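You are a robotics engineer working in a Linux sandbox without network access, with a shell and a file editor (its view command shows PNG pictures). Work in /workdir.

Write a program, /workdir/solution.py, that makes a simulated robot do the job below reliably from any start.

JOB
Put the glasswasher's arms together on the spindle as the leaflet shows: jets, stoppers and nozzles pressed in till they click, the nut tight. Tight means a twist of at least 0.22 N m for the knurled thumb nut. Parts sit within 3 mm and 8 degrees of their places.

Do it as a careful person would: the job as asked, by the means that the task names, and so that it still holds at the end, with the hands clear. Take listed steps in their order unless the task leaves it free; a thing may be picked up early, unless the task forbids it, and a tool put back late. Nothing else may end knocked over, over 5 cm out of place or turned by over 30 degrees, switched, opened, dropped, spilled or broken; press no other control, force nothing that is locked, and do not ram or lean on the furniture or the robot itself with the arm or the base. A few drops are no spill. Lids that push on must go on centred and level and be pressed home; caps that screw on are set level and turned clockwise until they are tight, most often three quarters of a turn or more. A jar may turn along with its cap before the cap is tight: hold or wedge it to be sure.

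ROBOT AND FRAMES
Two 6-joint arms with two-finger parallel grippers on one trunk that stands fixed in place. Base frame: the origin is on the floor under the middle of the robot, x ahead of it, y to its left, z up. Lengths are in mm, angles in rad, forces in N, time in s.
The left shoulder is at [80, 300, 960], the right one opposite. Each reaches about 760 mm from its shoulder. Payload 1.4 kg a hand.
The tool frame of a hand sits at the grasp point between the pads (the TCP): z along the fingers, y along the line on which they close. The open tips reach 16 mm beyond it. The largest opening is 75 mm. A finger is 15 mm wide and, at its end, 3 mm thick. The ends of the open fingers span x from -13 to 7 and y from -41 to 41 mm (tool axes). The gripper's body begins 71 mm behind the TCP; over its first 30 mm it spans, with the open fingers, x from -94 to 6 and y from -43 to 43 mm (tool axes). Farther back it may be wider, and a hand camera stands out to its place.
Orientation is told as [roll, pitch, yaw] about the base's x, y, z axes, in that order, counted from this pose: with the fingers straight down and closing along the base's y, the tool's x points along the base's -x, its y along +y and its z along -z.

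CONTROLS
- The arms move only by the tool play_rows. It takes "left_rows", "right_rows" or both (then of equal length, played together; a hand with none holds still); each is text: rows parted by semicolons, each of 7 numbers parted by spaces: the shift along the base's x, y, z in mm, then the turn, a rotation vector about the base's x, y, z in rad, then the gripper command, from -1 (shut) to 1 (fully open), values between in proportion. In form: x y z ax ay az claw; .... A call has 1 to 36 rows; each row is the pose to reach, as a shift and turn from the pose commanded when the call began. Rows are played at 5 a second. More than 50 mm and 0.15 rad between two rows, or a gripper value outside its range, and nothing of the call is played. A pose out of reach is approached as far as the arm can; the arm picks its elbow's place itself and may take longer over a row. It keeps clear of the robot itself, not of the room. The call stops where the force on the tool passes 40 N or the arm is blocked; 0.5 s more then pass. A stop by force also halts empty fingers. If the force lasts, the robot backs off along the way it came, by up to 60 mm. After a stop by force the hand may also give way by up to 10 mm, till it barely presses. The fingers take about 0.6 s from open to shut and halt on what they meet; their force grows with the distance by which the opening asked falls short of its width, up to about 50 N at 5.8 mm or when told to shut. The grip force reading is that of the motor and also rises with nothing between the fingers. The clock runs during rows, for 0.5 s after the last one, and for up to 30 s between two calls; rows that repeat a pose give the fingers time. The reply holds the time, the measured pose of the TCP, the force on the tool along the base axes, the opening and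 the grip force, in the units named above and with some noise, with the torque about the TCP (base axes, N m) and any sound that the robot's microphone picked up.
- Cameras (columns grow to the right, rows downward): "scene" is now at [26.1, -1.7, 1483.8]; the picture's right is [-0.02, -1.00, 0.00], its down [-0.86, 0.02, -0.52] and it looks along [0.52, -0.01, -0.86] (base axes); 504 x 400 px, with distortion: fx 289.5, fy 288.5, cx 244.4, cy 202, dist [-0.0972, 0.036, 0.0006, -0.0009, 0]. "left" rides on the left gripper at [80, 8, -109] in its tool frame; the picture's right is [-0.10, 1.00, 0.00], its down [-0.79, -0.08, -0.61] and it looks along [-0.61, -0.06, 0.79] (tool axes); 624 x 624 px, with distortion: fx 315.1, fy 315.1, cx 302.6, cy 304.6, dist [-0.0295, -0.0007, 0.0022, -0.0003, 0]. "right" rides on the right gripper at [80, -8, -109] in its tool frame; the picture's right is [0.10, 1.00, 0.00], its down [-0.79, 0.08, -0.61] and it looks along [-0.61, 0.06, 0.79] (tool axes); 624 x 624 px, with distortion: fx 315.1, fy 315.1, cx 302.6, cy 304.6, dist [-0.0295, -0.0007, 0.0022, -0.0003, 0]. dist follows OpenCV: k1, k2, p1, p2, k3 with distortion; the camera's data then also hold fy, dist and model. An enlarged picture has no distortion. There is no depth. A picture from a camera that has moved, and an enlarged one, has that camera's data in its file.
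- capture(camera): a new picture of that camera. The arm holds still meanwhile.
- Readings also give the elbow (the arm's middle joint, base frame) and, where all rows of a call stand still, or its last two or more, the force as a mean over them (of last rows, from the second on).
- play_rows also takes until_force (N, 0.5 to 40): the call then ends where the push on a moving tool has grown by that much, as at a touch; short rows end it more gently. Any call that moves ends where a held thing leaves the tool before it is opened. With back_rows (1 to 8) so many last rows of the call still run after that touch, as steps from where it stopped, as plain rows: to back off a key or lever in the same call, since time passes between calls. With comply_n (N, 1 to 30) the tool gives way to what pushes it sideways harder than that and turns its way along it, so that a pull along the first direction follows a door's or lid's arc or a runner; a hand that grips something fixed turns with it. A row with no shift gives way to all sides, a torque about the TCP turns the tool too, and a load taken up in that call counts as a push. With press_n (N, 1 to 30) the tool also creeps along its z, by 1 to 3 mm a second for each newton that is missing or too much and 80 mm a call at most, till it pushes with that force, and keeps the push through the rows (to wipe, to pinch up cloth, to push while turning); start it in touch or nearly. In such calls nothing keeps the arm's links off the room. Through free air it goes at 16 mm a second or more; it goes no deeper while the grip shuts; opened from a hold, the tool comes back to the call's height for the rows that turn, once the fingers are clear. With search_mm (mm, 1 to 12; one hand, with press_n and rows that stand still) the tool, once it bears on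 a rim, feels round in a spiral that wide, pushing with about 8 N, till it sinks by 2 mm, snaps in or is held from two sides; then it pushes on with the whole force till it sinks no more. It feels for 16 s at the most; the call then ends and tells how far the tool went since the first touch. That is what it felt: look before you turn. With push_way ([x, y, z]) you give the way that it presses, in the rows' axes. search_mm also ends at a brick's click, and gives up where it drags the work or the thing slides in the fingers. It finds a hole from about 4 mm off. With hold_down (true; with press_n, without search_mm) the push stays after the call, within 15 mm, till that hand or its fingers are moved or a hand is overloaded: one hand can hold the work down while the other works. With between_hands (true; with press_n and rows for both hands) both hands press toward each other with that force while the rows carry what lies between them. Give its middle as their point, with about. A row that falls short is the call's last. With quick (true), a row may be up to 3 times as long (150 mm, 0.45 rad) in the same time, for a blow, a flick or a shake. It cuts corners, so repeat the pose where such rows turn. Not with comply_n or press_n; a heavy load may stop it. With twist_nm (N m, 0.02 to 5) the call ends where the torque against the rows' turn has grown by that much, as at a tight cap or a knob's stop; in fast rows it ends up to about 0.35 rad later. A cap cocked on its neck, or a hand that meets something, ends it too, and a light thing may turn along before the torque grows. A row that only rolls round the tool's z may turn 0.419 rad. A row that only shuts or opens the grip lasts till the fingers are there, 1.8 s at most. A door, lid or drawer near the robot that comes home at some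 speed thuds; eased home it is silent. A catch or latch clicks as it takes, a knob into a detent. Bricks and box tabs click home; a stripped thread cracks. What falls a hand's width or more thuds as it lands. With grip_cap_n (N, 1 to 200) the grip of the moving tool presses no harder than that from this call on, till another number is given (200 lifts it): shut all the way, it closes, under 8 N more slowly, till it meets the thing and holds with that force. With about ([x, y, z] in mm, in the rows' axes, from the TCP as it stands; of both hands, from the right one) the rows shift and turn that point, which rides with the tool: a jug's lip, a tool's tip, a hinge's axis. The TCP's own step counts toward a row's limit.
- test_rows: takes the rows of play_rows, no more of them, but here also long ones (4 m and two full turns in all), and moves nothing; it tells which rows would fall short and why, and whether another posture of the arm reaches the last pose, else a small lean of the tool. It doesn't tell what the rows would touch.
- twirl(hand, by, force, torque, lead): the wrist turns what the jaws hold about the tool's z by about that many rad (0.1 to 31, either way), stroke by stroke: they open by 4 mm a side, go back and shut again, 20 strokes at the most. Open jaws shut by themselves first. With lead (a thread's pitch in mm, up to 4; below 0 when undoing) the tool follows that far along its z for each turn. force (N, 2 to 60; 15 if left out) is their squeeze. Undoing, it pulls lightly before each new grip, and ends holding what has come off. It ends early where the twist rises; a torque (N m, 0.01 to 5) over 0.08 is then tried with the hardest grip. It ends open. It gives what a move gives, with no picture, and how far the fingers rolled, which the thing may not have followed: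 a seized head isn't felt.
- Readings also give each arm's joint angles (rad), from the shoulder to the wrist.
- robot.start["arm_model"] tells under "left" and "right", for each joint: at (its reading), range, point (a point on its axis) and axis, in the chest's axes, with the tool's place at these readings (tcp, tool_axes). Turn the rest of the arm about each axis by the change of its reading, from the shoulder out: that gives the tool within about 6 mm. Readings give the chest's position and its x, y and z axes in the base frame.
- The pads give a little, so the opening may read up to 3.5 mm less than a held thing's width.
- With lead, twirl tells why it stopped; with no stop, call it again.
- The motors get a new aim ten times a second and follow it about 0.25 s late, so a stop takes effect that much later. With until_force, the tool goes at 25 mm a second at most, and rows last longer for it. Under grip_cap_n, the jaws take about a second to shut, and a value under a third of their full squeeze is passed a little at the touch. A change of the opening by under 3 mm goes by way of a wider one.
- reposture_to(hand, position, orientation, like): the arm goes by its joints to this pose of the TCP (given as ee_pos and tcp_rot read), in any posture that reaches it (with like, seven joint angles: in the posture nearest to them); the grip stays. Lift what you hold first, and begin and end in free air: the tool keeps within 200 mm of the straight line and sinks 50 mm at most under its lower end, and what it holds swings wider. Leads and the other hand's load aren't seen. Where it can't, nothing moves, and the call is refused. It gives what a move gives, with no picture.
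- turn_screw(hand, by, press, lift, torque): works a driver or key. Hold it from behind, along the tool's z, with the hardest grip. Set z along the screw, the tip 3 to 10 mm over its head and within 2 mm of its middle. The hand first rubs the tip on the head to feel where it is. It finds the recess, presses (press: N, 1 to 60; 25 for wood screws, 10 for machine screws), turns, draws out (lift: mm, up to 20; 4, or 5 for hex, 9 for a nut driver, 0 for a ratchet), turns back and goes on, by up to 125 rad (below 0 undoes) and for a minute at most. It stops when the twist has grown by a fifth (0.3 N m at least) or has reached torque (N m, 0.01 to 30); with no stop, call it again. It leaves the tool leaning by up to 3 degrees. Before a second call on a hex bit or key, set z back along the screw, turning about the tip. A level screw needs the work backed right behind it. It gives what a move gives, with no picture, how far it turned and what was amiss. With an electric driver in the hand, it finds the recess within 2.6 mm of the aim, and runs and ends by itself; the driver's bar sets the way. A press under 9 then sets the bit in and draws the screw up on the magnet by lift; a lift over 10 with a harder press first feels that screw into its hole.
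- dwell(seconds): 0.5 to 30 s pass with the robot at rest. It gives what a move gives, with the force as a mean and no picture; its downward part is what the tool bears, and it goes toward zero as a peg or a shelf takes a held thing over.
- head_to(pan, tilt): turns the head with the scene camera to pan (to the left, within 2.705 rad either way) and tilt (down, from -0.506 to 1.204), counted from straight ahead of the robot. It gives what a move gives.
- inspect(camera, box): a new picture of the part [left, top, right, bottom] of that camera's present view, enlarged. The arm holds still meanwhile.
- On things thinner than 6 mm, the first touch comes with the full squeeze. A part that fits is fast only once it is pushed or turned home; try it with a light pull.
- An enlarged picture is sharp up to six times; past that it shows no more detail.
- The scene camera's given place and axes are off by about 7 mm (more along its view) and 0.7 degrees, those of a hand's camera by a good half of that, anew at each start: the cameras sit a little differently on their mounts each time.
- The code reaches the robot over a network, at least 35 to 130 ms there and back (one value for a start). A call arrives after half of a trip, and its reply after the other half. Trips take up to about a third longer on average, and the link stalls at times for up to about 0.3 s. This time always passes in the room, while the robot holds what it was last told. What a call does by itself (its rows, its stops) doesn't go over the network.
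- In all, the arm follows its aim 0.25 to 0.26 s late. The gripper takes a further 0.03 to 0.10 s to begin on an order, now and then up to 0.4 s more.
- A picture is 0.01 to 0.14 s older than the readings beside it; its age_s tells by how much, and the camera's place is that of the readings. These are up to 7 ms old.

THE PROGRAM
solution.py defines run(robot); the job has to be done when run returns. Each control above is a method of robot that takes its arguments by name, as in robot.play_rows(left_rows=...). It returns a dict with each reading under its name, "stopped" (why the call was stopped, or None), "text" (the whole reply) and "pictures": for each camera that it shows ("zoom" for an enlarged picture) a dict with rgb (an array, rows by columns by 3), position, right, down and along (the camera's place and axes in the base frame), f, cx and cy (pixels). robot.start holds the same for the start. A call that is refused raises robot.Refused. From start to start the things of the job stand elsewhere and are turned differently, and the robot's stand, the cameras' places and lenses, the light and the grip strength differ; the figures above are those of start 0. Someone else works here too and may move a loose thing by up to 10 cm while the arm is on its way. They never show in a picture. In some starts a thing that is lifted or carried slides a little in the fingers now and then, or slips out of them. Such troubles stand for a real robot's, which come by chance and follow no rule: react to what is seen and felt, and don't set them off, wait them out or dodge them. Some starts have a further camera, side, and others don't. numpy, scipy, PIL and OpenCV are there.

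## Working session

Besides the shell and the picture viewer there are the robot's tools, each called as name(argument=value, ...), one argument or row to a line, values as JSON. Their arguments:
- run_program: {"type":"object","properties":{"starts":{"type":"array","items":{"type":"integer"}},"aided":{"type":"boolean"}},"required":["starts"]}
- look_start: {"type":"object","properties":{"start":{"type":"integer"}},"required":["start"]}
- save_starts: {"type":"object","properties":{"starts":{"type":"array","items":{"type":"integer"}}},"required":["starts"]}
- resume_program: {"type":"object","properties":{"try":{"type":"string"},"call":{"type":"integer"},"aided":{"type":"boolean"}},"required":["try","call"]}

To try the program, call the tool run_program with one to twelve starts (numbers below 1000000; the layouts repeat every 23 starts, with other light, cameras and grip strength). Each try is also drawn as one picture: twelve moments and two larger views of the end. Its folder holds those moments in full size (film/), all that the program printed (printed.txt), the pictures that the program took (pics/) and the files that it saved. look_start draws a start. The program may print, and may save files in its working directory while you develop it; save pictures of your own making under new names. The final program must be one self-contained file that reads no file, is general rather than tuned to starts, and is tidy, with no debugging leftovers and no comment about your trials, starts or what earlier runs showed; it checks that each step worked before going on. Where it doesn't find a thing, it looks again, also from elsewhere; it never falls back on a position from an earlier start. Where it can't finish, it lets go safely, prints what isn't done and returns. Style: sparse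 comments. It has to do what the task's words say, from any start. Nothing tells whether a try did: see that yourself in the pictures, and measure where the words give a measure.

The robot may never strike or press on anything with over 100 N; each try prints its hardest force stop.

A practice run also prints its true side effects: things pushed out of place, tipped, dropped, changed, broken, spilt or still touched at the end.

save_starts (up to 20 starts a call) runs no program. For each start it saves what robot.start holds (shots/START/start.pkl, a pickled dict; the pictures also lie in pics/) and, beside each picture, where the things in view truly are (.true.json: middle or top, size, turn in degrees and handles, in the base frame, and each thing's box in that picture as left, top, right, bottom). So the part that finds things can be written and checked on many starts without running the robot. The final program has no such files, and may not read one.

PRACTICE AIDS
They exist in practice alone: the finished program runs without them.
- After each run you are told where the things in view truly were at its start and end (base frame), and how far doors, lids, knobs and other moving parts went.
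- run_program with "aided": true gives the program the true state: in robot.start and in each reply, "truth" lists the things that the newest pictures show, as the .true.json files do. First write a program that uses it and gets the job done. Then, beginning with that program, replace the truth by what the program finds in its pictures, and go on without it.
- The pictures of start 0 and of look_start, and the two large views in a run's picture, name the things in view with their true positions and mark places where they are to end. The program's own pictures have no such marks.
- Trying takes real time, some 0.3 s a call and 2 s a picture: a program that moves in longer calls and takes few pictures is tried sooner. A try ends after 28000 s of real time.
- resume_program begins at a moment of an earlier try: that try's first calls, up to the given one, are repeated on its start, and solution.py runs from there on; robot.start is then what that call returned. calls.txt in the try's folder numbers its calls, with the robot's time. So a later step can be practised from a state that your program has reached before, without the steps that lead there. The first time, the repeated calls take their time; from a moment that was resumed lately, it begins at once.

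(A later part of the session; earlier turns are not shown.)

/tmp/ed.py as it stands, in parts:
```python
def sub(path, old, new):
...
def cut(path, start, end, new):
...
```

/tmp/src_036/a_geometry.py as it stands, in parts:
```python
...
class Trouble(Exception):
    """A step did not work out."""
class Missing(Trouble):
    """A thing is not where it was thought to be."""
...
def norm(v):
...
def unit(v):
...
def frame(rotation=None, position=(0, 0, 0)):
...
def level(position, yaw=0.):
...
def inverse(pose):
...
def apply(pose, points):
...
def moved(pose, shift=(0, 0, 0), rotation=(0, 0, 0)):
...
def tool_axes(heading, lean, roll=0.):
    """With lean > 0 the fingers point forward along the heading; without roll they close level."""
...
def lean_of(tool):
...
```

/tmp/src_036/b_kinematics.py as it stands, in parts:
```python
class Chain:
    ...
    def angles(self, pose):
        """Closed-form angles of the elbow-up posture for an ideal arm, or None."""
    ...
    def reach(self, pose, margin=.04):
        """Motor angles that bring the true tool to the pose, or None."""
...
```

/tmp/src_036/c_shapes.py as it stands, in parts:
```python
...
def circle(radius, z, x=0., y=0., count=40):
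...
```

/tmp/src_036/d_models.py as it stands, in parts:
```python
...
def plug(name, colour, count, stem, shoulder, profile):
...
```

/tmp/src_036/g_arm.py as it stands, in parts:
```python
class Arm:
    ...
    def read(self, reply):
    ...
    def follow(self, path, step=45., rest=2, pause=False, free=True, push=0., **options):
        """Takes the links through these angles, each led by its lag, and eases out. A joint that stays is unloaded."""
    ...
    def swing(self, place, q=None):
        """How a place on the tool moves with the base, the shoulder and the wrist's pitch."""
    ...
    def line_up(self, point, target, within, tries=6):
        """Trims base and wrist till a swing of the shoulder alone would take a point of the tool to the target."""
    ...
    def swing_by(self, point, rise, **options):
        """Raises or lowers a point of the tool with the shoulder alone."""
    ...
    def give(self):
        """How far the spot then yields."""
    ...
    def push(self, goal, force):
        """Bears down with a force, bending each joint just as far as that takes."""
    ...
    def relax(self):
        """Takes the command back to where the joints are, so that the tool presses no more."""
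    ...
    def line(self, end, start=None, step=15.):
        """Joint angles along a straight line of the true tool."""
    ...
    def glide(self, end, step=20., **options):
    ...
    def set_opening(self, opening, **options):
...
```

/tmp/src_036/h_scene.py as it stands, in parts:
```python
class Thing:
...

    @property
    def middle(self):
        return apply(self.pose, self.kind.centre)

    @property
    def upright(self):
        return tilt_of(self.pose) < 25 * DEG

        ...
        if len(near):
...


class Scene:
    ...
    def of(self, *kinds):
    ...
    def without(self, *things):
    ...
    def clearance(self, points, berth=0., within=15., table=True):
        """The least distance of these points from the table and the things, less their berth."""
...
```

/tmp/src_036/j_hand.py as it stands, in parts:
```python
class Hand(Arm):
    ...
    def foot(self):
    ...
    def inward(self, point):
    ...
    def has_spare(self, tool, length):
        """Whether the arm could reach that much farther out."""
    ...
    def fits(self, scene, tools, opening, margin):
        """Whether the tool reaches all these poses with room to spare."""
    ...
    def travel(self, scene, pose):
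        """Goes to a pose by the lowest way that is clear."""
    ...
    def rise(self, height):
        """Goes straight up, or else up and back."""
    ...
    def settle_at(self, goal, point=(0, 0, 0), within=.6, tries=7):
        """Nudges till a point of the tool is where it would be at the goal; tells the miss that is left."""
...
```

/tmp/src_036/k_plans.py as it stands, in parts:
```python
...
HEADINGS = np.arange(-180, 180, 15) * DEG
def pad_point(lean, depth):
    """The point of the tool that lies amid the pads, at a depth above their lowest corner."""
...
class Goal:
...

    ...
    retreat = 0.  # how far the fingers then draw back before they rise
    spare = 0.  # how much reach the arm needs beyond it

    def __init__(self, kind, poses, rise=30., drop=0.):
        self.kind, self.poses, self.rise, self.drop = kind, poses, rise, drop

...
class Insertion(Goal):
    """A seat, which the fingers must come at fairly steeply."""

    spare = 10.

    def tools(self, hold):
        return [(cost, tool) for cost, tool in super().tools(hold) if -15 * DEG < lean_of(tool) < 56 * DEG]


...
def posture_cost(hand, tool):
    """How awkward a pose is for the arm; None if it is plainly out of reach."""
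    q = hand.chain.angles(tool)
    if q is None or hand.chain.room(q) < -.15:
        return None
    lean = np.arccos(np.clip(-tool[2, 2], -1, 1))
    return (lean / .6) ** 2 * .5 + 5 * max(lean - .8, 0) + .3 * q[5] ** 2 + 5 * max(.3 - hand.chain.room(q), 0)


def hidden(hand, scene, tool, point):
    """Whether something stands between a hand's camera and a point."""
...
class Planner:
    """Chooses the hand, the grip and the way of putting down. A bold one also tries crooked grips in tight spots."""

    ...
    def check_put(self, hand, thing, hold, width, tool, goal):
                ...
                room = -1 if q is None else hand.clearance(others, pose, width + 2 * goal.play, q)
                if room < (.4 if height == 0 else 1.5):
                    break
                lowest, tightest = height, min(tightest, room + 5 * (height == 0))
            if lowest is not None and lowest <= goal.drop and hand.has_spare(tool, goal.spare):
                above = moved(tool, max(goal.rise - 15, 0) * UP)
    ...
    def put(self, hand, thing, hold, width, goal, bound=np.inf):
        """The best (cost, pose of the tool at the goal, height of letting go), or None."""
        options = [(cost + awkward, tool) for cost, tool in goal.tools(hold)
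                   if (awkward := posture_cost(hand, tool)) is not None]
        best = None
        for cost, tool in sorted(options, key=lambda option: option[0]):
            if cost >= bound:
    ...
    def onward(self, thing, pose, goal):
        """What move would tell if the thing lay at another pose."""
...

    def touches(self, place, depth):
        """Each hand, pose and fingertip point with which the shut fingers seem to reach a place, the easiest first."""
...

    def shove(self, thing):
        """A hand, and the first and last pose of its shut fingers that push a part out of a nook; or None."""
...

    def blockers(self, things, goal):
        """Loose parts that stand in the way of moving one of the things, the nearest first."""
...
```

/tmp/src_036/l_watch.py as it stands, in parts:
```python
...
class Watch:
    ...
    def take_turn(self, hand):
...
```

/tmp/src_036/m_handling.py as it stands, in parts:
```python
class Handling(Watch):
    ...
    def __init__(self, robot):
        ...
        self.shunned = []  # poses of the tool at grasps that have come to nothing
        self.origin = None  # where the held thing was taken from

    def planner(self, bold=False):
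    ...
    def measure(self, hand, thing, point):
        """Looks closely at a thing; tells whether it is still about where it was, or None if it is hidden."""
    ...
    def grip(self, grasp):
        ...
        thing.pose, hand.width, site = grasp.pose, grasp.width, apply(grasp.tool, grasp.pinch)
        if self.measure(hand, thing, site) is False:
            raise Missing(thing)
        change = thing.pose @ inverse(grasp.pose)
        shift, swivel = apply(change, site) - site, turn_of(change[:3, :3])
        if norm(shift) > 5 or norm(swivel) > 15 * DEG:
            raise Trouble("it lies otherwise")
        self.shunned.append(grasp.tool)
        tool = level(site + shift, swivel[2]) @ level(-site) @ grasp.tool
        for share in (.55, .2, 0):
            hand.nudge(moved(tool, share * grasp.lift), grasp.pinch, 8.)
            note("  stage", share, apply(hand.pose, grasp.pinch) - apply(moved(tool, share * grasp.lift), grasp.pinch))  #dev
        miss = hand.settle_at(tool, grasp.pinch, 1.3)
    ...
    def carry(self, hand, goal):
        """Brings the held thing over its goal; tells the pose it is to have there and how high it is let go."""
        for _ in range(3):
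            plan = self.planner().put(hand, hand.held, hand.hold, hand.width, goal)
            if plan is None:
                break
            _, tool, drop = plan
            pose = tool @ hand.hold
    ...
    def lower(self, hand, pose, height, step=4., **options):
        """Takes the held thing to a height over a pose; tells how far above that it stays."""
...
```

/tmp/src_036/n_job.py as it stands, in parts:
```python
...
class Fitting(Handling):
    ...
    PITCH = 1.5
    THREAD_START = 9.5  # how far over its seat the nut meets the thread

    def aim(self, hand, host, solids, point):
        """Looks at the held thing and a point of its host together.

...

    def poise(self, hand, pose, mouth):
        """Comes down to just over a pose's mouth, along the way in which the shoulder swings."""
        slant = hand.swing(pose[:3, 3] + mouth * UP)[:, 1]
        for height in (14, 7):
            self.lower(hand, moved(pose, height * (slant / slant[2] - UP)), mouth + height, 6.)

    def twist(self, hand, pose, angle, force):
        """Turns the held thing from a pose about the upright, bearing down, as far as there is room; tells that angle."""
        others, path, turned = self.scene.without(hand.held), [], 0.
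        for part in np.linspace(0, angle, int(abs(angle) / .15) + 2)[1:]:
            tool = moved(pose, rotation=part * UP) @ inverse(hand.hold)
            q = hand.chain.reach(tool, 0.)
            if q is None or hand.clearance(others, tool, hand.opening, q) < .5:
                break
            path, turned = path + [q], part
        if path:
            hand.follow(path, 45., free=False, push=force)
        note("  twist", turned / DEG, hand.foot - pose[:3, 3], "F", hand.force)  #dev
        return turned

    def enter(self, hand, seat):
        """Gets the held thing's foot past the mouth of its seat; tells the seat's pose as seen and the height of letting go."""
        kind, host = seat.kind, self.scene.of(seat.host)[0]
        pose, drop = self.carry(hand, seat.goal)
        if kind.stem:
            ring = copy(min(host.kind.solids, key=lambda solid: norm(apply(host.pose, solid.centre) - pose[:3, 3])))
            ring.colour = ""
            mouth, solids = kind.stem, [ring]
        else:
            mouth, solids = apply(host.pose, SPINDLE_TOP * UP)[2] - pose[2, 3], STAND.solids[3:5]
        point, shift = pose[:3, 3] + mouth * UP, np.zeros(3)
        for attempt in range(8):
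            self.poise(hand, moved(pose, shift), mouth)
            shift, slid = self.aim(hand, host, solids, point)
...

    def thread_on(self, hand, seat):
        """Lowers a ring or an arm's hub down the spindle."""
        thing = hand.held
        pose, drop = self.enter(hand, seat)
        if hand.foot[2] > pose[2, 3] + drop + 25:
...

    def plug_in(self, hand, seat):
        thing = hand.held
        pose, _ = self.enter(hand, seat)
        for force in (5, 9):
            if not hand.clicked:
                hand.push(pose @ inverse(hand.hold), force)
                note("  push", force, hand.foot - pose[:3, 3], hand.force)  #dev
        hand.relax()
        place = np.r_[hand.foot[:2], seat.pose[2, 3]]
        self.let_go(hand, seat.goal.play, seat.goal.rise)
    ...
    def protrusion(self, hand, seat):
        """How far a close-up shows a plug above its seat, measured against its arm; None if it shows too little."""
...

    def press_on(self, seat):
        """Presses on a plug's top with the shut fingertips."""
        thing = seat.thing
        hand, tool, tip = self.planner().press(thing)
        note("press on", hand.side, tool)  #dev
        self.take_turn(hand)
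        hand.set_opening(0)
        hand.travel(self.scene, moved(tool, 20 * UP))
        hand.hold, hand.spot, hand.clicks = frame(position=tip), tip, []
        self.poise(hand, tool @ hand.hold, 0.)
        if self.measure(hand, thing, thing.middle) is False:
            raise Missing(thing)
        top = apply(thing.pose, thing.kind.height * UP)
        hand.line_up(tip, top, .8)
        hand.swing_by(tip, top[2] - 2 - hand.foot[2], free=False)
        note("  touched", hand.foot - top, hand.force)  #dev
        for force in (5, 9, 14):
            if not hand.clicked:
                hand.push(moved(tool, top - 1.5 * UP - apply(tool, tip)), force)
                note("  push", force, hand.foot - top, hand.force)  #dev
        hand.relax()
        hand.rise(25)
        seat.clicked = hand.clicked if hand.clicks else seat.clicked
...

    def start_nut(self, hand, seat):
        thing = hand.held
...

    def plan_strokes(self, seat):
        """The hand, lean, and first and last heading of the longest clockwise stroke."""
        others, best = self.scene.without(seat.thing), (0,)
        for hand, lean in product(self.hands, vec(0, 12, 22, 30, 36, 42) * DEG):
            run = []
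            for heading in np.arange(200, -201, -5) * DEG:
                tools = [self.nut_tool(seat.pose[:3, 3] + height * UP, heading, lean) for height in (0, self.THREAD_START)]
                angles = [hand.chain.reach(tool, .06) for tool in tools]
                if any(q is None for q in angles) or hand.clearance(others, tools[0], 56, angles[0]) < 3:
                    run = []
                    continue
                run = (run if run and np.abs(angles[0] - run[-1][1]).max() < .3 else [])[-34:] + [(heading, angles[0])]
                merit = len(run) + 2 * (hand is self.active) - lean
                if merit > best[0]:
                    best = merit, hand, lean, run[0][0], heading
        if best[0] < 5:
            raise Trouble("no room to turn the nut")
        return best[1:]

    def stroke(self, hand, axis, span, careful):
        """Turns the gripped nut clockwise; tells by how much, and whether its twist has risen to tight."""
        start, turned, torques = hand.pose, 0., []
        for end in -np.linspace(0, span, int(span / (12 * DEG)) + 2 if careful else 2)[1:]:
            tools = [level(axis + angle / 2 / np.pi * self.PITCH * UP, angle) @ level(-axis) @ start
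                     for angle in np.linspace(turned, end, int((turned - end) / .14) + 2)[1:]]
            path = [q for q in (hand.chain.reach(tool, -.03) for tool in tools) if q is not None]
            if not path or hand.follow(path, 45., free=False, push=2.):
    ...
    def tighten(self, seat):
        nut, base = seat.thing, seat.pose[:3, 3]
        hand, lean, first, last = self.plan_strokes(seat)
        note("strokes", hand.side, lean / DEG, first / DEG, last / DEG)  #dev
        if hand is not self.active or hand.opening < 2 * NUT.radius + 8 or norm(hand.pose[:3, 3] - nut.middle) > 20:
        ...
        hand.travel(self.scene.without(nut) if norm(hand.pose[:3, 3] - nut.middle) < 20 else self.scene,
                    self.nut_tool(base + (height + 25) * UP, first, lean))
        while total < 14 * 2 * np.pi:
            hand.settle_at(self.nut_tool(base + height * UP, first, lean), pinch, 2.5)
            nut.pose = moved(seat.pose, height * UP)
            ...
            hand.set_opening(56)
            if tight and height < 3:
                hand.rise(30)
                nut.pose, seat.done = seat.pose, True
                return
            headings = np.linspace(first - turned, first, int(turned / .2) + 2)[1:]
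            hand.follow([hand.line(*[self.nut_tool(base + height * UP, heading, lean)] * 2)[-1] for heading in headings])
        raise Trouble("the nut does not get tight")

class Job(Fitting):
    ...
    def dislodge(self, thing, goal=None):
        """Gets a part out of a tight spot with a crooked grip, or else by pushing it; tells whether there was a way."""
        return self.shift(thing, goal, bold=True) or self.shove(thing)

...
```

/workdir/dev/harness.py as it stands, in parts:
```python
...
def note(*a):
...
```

```bash
cd /workdir; cat > /tmp/e1.py <<'E'
exec(open('/workdir/dev/ed.py').read())
K='src/k_plans.py'; M='src/m_handling.py'; N='src/n_job.py'
sub(K,'''    spare = 0.  # how much reach the arm needs beyond it
''','''    spare = 0.  # how much reach the arm needs beyond it
    leans = (-np.pi, np.pi)
''')
sub(K,'''    spare = 10.

    def tools(self, hold):
        return [(cost, tool) for cost, tool in super().tools(hold) if -15 * DEG < lean_of(tool) < 56 * DEG]
''','''    spare, leans = 10., (-15 * DEG, 56 * DEG)
''')
sub(K,'''    q = hand.chain.angles(tool)
    if q is None or hand.chain.room(q) < -.15:
        return None
    lean = np.arccos(np.clip(-tool[2, 2], -1, 1))
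    return (lean / .6) ** 2 * .5 + 5 * max(lean - .8, 0) + .3 * q[5] ** 2 + 5 * max(.3 - hand.chain.room(q), 0)
''','''    q = hand.chain.angles(frame(tool[:3, :3], tool[:3, 3] - hand.chain.errors[:3]))
    if q is None or (room := hand.chain.room(q)) < -.15:
        return None
    lean = np.arccos(np.clip(-tool[2, 2], -1, 1))
    return (lean / .6) ** 2 * .5 + .3 * q[5] ** 2 + 5 * (max(lean - .8, 0) + max(.3 - room, 0) + max(.9 - q[2], 0))
''')
sub(K,'''A bold one also tries crooked grips in tight spots."""''','''A bold one also tries crooked grips and tight spots."""''')
sub(K,'''                if room < (.4 if height == 0 else 1.5):''','''                if room < (.4 if height == 0 else 1.5) - .8 * self.bold:''')
sub(K,'''hand.has_spare(tool, goal.spare):''','''hand.has_spare(tool, goal.spare / (1 + 2 * self.bold)):''')
sub(K,'''        options = [(cost + awkward, tool) for cost, tool in goal.tools(hold)
                   if (awkward := posture_cost(hand, tool)) is not None]
        best = None
''','''        low, high = goal.leans + self.bold * vec(-7, 7) * DEG
        options = [(cost + awkward, tool) for cost, tool in goal.tools(hold)
                   if low <= lean_of(tool) <= high and (awkward := posture_cost(hand, tool)) is not None]
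        best = None
''')
cut(K,'    def touches(self, place, depth):','    def blockers(','''    def touches(self, thing, rolls=(0,)):
        """Each hand, pose and fingertip point with which the shut fingers seem to reach a part's top, the easiest first."""
        top, options = thing.top, []
        for hand, heading, lean, roll in product(self.hands, HEADINGS, self.LEANS, rolls):
            axes, tip = tool_axes(heading, lean, roll * DEG), pad_point(lean, .3) - [0, 2.8 * np.sign(roll), 0]
            tool = frame(axes, top - axes @ tip)
            if (awkward := posture_cost(hand, tool)) is not None:
                change = gap(tool, hand.pose)
                options.append((awkward + abs(roll) / 30 + (norm(change[:3]) > 100) + norm(change[3:]) / 2, hand, tool, tip))
        return [option[1:] for option in sorted(options, key=lambda option: option[0])]

    def press(self, thing):
        """The hand, pose and fingertip point with which to press on a plug."""
        others = self.scene.without(thing)
        for hand, tool, tip in self.touches(thing):
            if (hand.has_spare(tool, Insertion.spare) and hand.fits(others, [tool, moved(tool, 20 * UP)], 0, 2)
                    and not hidden(hand, others, tool, thing.middle)):
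                return hand, tool, tip
        raise Trouble("no room to press on it")

    def drag(self, thing):
        """The hand, pose and fingertip point with which to draw a part out of a nook, and its shift; or None."""
        others, skin = self.scene.without(thing), apply(thing.pose, thing.kind.skin)
        touches = [(hand, tool, tip) for hand, tool, tip in self.touches(thing, (0, 25, -25, 40, -40, 50, -50, 60, -60))
                   if hand.fits(others, [moved(tool, -2 * UP)], 0, 0)]

        def merit(shift):
            place = thing.middle + shift
            remoteness = min(norm(place - hand.chain.shoulder) for hand in self.hands)
            room = others.clearance(place[None] + 20 * UP, within=40., table=False)
            return 100 * bool(self.onward(thing, moved(thing.pose, shift), None)) + room - remoteness / 2

        shifts = [shift for shift in circle(35, 0, count=12)
                  if all(others.clearance(skin + share * shift + UP) > -1 for share in (1, .66, .33))]
        for shift, margin in product(sorted(shifts, key=merit, reverse=True)[:4], (5, 3, 1.5, 0)):
            for hand, tool, tip in touches:
                steps = (-2 * UP, shift - 3 * UP, shift / 2 - 3 * UP, 20 * UP, shift + 20 * UP)
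                if hand.fits(others, [moved(tool, step) for step in steps], 0, margin):
                    return hand, tool, tip, shift
        return None

''')
sub('src/h_scene.py','''    @property
    def upright(self):''','''    @property
    def top(self):
        return np.r_[self.middle[:2], apply(self.pose, self.kind.skin)[:, 2].max()]

    @property
    def upright(self):''')
# handling
sub(M,'''        self.origin = None ''','''        self.alarms = []  # where a close-up has missed a part; if it is found there again, it is just hard to see
        self.origin = None ''')
sub(M,'''        if self.measure(hand, thing, site) is False:
            raise Missing(thing)
        change = thing.pose @ inverse(grasp.pose)''','''        self.shunned.append(grasp.tool)
        if self.measure(hand, thing, site) is False and all(norm(thing.middle - place) > 4 for place in self.alarms):
            self.alarms.append(thing.middle)
            raise Missing(thing)
        change = thing.pose @ inverse(grasp.pose)''')
sub(M,'''        self.shunned.append(grasp.tool)
        tool = level(''','''        tool = level(''')
sub(M,'''        if self.measure(hand, thing, site) is False:
            raise Missing(thing)
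        if norm(miss) > 3.5:
            raise Trouble("the hand does not settle")
''','''        self.measure(hand, thing, site)
        if norm(miss) > 3.5 or norm(apply(thing.pose @ inverse(grasp.pose), site) - site - shift) > 4:
            raise Trouble("it is not amid the pads")
''')
sub(M,'''            plan = self.planner().put(hand, hand.held, hand.hold, hand.width, goal)
            if plan is None:
                break
''','''            plans = (self.planner(bold).put(hand, hand.held, hand.hold, hand.width, goal) for bold in (False, True))
            if (plan := next(filter(None, plans), None)) is None:
                break
''')
s=open(M).read(); s=s[:s.index('    def shove(self, thing):')]+'''    def poise(self, hand, pose, mouth):
        """Comes down to just over a pose's mouth, along the way in which the shoulder swings."""
        slant = hand.swing(pose[:3, 3] + mouth * UP)[:, 1]
        for height in (14, 7):
            self.lower(hand, moved(pose, height * (slant / slant[2] - UP)), mouth + height, 6.)

    def touch(self, thing, hand, tool, tip):
        """Sets the shut fingertips on a part's top; tells the tool's pose there."""
        self.take_turn(hand)
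        hand.set_opening(0)
        hand.travel(self.scene, moved(tool, 20 * UP))
        hand.hold, hand.spot, hand.clicks = frame(position=tip), tip, []
        self.poise(hand, tool @ hand.hold, 0.)
        if self.measure(hand, thing, thing.middle) is False:
            raise Missing(thing)
        hand.line_up(tip, thing.top, .8)
        hand.swing_by(tip, thing.top[2] - 2 - hand.foot[2], free=False)
        note("  touched", hand.foot - thing.top, hand.force)  #dev
        return moved(tool, thing.top - apply(tool, tip))

    def drag(self, thing):
        """Draws a small part to where it can be gripped, if there is a way, and has it sought anew."""
        if plan := thing.kind.round and self.planner().drag(thing):
            hand, tool, tip, shift = plan
            note("drag", hand.side, thing, tool, shift)  #dev
            tool = self.touch(thing, hand, tool, tip)
            hand.push(tool, 2.5)
            hand.glide(moved(tool, shift), 4., free=False, push=2.5)
            note("  dragged", hand.foot - thing.top, hand.force)  #dev
            hand.relax()
            hand.rise(20)
            raise Missing(thing)
'''; open(M,'w').write(s)
# job
cut(N,'    def poise(self, hand, pose, mouth):','    def twist(','')
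cut(N,'    def enter(self, hand, seat):','    def thread_on(','''    def entries(self, hand, seat):
        """Gets the held thing's foot past the mouth of its seat, and anew if asked again.

        Yields the seat's pose as the hand finds it, and the height of letting go.
        """
        kind, host = seat.kind, self.scene.of(seat.host)[0]
        pose, drop = self.carry(hand, seat.goal)
        if kind.stem:
            ring = copy(min(host.kind.solids, key=lambda solid: norm(apply(host.pose, solid.centre) - pose[:3, 3])))
            ring.colour = ""
            mouth, solids = kind.stem, [ring]
        else:
            mouth, solids = apply(host.pose, SPINDLE_TOP * UP)[2] - pose[2, 3], STAND.solids[3:5]
        point, shift = pose[:3, 3] + mouth * UP, np.zeros(3)
        ahead = unit(np.cross(hand.pose[:3, 1], UP))
        for forth, aside in self.TRIALS:
            self.poise(hand, moved(pose, shift), mouth)
            shift, slid = self.aim(hand, host, solids, point)
            if slid:
                continue
            trial = forth * ahead + aside * np.cross(UP, ahead)
            shift += trial - self.PLUG_LEAD * ahead if kind.stem else 2 * trial
            truth(self, hand, seat, shift)  #dev
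            target = point + shift + .4 * hand.inward(point)  # the wrist yields outward at a touch
            sunk, turned = moved(pose, target - point + (mouth - 5) * UP), 0.
            hand.line_up(hand.spot, target - UP, .8 if kind.stem or kind is NUT else 1.2)
            hand.swing_by(hand.spot, target[2] - 6 - hand.foot[2], free=False)
            note("  swung", forth, aside, hand.foot - point - shift, "F", hand.force)  #dev
            for means in ("nudge", "push", "twist", None):
                if hand.clicked or target[2] - hand.foot[2] > (2 if kind.stem and not means else 3.5):
                    note("  entered", kind.name, hand.side, hand.pose, forth, aside, means, hand.foot - point - shift)  #dev
                    yield moved(pose, shift, turned * UP), drop
                    break
                if means == "twist" and kind.round:
                    turned = self.twist(hand, sunk, -30 * DEG, 3.)
                elif means:
                    hand.push(sunk @ inverse(hand.hold), (5 if means == "nudge" else 14) / hand.give())
                    note("  pushed", means, hand.foot - point - shift, "F", hand.force)  #dev
            self.aim(hand, host, solids, point)  #dev
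            hand.relax()
            hand.rise(max(target[2] + 7 - hand.foot[2], 5))
        raise Trouble("it does not go in")

''')
sub(N,'''meets the thread
''','''meets the thread
    PLUG_LEAD = 1.2  # a held plug lies that much farther from the camera than it looks
    TRIALS = [(0, 0), (0, 0), (-1.2, 0), (1.2, 0), (0, 1), (0, -1), (-2.4, 0), (2.4, 0)]  # aims: forth and aside
''')
sub(N,'pose, drop = self.enter(hand, seat)','pose, drop = next(self.entries(hand, seat))')
sub(N,'''        pose, _ = self.enter(hand, seat)
        for force in (5, 9):
            if not hand.clicked:
                hand.push(pose @ inverse(hand.hold), force)
                note("  push", force, hand.foot - pose[:3, 3], hand.force)  #dev
        hand.relax()
''','''        for pose, _ in self.entries(hand, seat):
            self.push_till_click(hand, pose @ inverse(hand.hold))
            if hand.clicked or hand.foot[2] < pose[2, 3] + .5:
                break
        hand.relax()
''')
sub(N,'''    def plug_in(self, hand, seat):''','''    def push_till_click(self, hand, tool):
        for force in (5, 9, 14):
            if not hand.clicked:
                hand.push(tool, force)
                note("  push", force, hand.foot - apply(tool, hand.spot), hand.force)  #dev

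    def plug_in(self, hand, seat):''')
sub(N,'pose, _ = self.enter(hand, seat)','pose, _ = next(self.entries(hand, seat))')
cut(N,'    def press_on(self, seat):','    def start_nut(','''    def press_on(self, seat):
        """Presses on a plug's top with the shut fingertips."""
        hand, tool, tip = self.planner().press(seat.thing)
        note("press on", hand.side, tool)  #dev
        self.push_till_click(hand, moved(self.touch(seat.thing, hand, tool, tip), -1.5 * UP))
        hand.relax()
        hand.rise(25)
        seat.clicked = hand.clicked if hand.clicks else seat.clicked

    def secure(self, seat):
        """Presses on a plug until it has clicked and does not stand proud. A silent one must look home after two presses."""
        for presses in range(4):
            height = self.protrusion(self.active, seat)
            if (presses or height is None or height < 1.4) if seat.clicked else (presses > 1 and height is not None and height < 1):
                seat.thing.pose, seat.done = seat.pose, True
                return
            if presses < 3:
                self.press_on(seat)
        seat.thing.fitted, seat.thing = False, None
        raise Trouble("it does not click")

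''')
cut(N,'    def plan_strokes(self, seat):','    def stroke(','''    def plan_strokes(self, seat):
        """The hand, lean, and first and last heading of the longest clockwise stroke, and a heading to come down at."""
        others, best = self.scene.without(seat.thing), (0,)
        for hand, lean in product(self.hands, vec(0, 12, 22, 30, 36, 42) * DEG):
            run = []
            for heading in np.arange(200, -201, -5) * DEG:
                tools = [self.nut_tool(seat.pose[:3, 3] + height * UP, heading, lean) for height in (0, self.THREAD_START, 35)]
                low, high, above = (hand.chain.reach(tool, .06) for tool in tools)
                if low is None or high is None or high[2] < .62 or hand.clearance(others, tools[0], 56, low) < 3:
                    run = []
                    continue
                run = (run if run and np.abs(low - run[-1][1]).max() < .3 else [])[-34:] + [(heading, low, above)]
                inlets = [(q[2], inlet) for inlet, _, q in run if q is not None]
                merit = len(run) + 2 * (hand is self.active) - lean
                if inlets and merit > best[0]:
                    best = merit, hand, lean, run[0][0], heading, max(inlets)[1]
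        if best[0] < 5:
            raise Trouble("no room to turn the nut")
        return best[1:]

    def circle_nut(self, hand, foot, lean, start, end):
        """Takes the open fingers round the nut from one heading to another."""
        headings = np.linspace(start, end, int(abs(end - start) / .2) + 2)[1:]
        hand.follow([hand.line(*[self.nut_tool(foot, heading, lean)] * 2)[-1] for heading in headings])

''')
sub(N,'''        hand, lean, first, last = self.plan_strokes(seat)
        note("strokes", hand.side, lean / DEG, first / DEG, last / DEG)  #dev''','''        hand, lean, first, last, heading = self.plan_strokes(seat)
        note("strokes", hand.side, lean / DEG, first / DEG, last / DEG, heading / DEG)  #dev''')
sub(N,'''                    self.nut_tool(base + (height + 25) * UP, first, lean))
        while total < 14 * 2 * np.pi:
''','''                    self.nut_tool(base + 35 * UP, heading, lean))
        hand.settle_at(self.nut_tool(base + height * UP, heading, lean), pinch, 2.5)
        inlet = heading
        while total < 14 * 2 * np.pi:
            self.circle_nut(hand, base + height * UP, lean, heading, first)
''')
sub(N,'''            if tight and height < 3:
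                hand.rise(30)
                nut.pose, seat.done = seat.pose, True
                return
            headings = np.linspace(first - turned, first, int(turned / .2) + 2)[1:]
            hand.follow([hand.line(*[self.nut_tool(base + height * UP, heading, lean)] * 2)[-1] for heading in headings])
''','''            heading = first - turned
            if tight and height < 3:
                nut.pose, seat.done = seat.pose, True
                self.circle_nut(hand, base + height * UP, lean, heading, inlet)
                return hand.rise(30)
''')
sub(N,'''        hand, lean, first, last, heading = self.plan_strokes(seat)
        note("strokes", hand.side, lean / DEG, first / DEG, last / DEG, heading / DEG)  #dev''','''        hand, lean, first, last, inlet = self.plan_strokes(seat)
        note("strokes", hand.side, lean / DEG, first / DEG, last / DEG, inlet / DEG)  #dev''')
sub(N,'''                    self.nut_tool(base + 35 * UP, heading, lean))
        hand.settle_at(self.nut_tool(base + height * UP, heading, lean), pinch, 2.5)
        inlet = heading
''','''                    self.nut_tool(base + 35 * UP, inlet, lean))
        hand.settle_at(self.nut_tool(base + height * UP, inlet, lean), pinch, 2.5)
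        heading = inlet
''')
sub(N,'''by pushing it; tells whether there was a way."""
        return self.shift(thing, goal, bold=True) or self.shove(thing)''','''by dragging it; tells whether there was a way."""
        return self.shift(thing, goal, bold=True) or self.drag(thing)''')
E
python3 /tmp/e1.py && cat dev/ed.py && grep -n "lru_cache" src/*.py
```

```text
def sub(path, old, new):
    path='/workdir/src/'+path if '/' not in path else path
    s=open(path).read()
    assert s.count(old)==1, (path, old, s.count(old))
    open(path,'w').write(s.replace(old,new))
def cut(path, start, end, new):
    path='/workdir/src/'+path if '/' not in path else path
    s=open(path).read()
    assert s.count(start)==1, (path,start,s.count(start))
    a=s.index(start); b=s.index(end,a+1) if end else len(s)
    open(path,'w').write(s[:a]+new+s[b:])
src/a_geometry.py:9:from functools import cached_property, lru_cache
src/d_models.py:3:@lru_cache(64)
src/d_models.py:22:@lru_cache(1)
```

```bash
cd /workdir && ls && wc -l src/*.py
```

```text
build.sh
dev
pics
runs
shots
solution.py
src
start0
   181 src/a_geometry.py
   136 src/b_kinematics.py
    76 src/c_shapes.py
   108 src/d_models.py
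   211 src/e_edges.py
   170 src/f_calibration.py
   209 src/g_arm.py
    88 src/h_scene.py
   200 src/i_finding.py
   158 src/j_hand.py
   400 src/k_plans.py
   133 src/l_watch.py
   257 src/m_handling.py
   462 src/n_job.py
  2789 total
```

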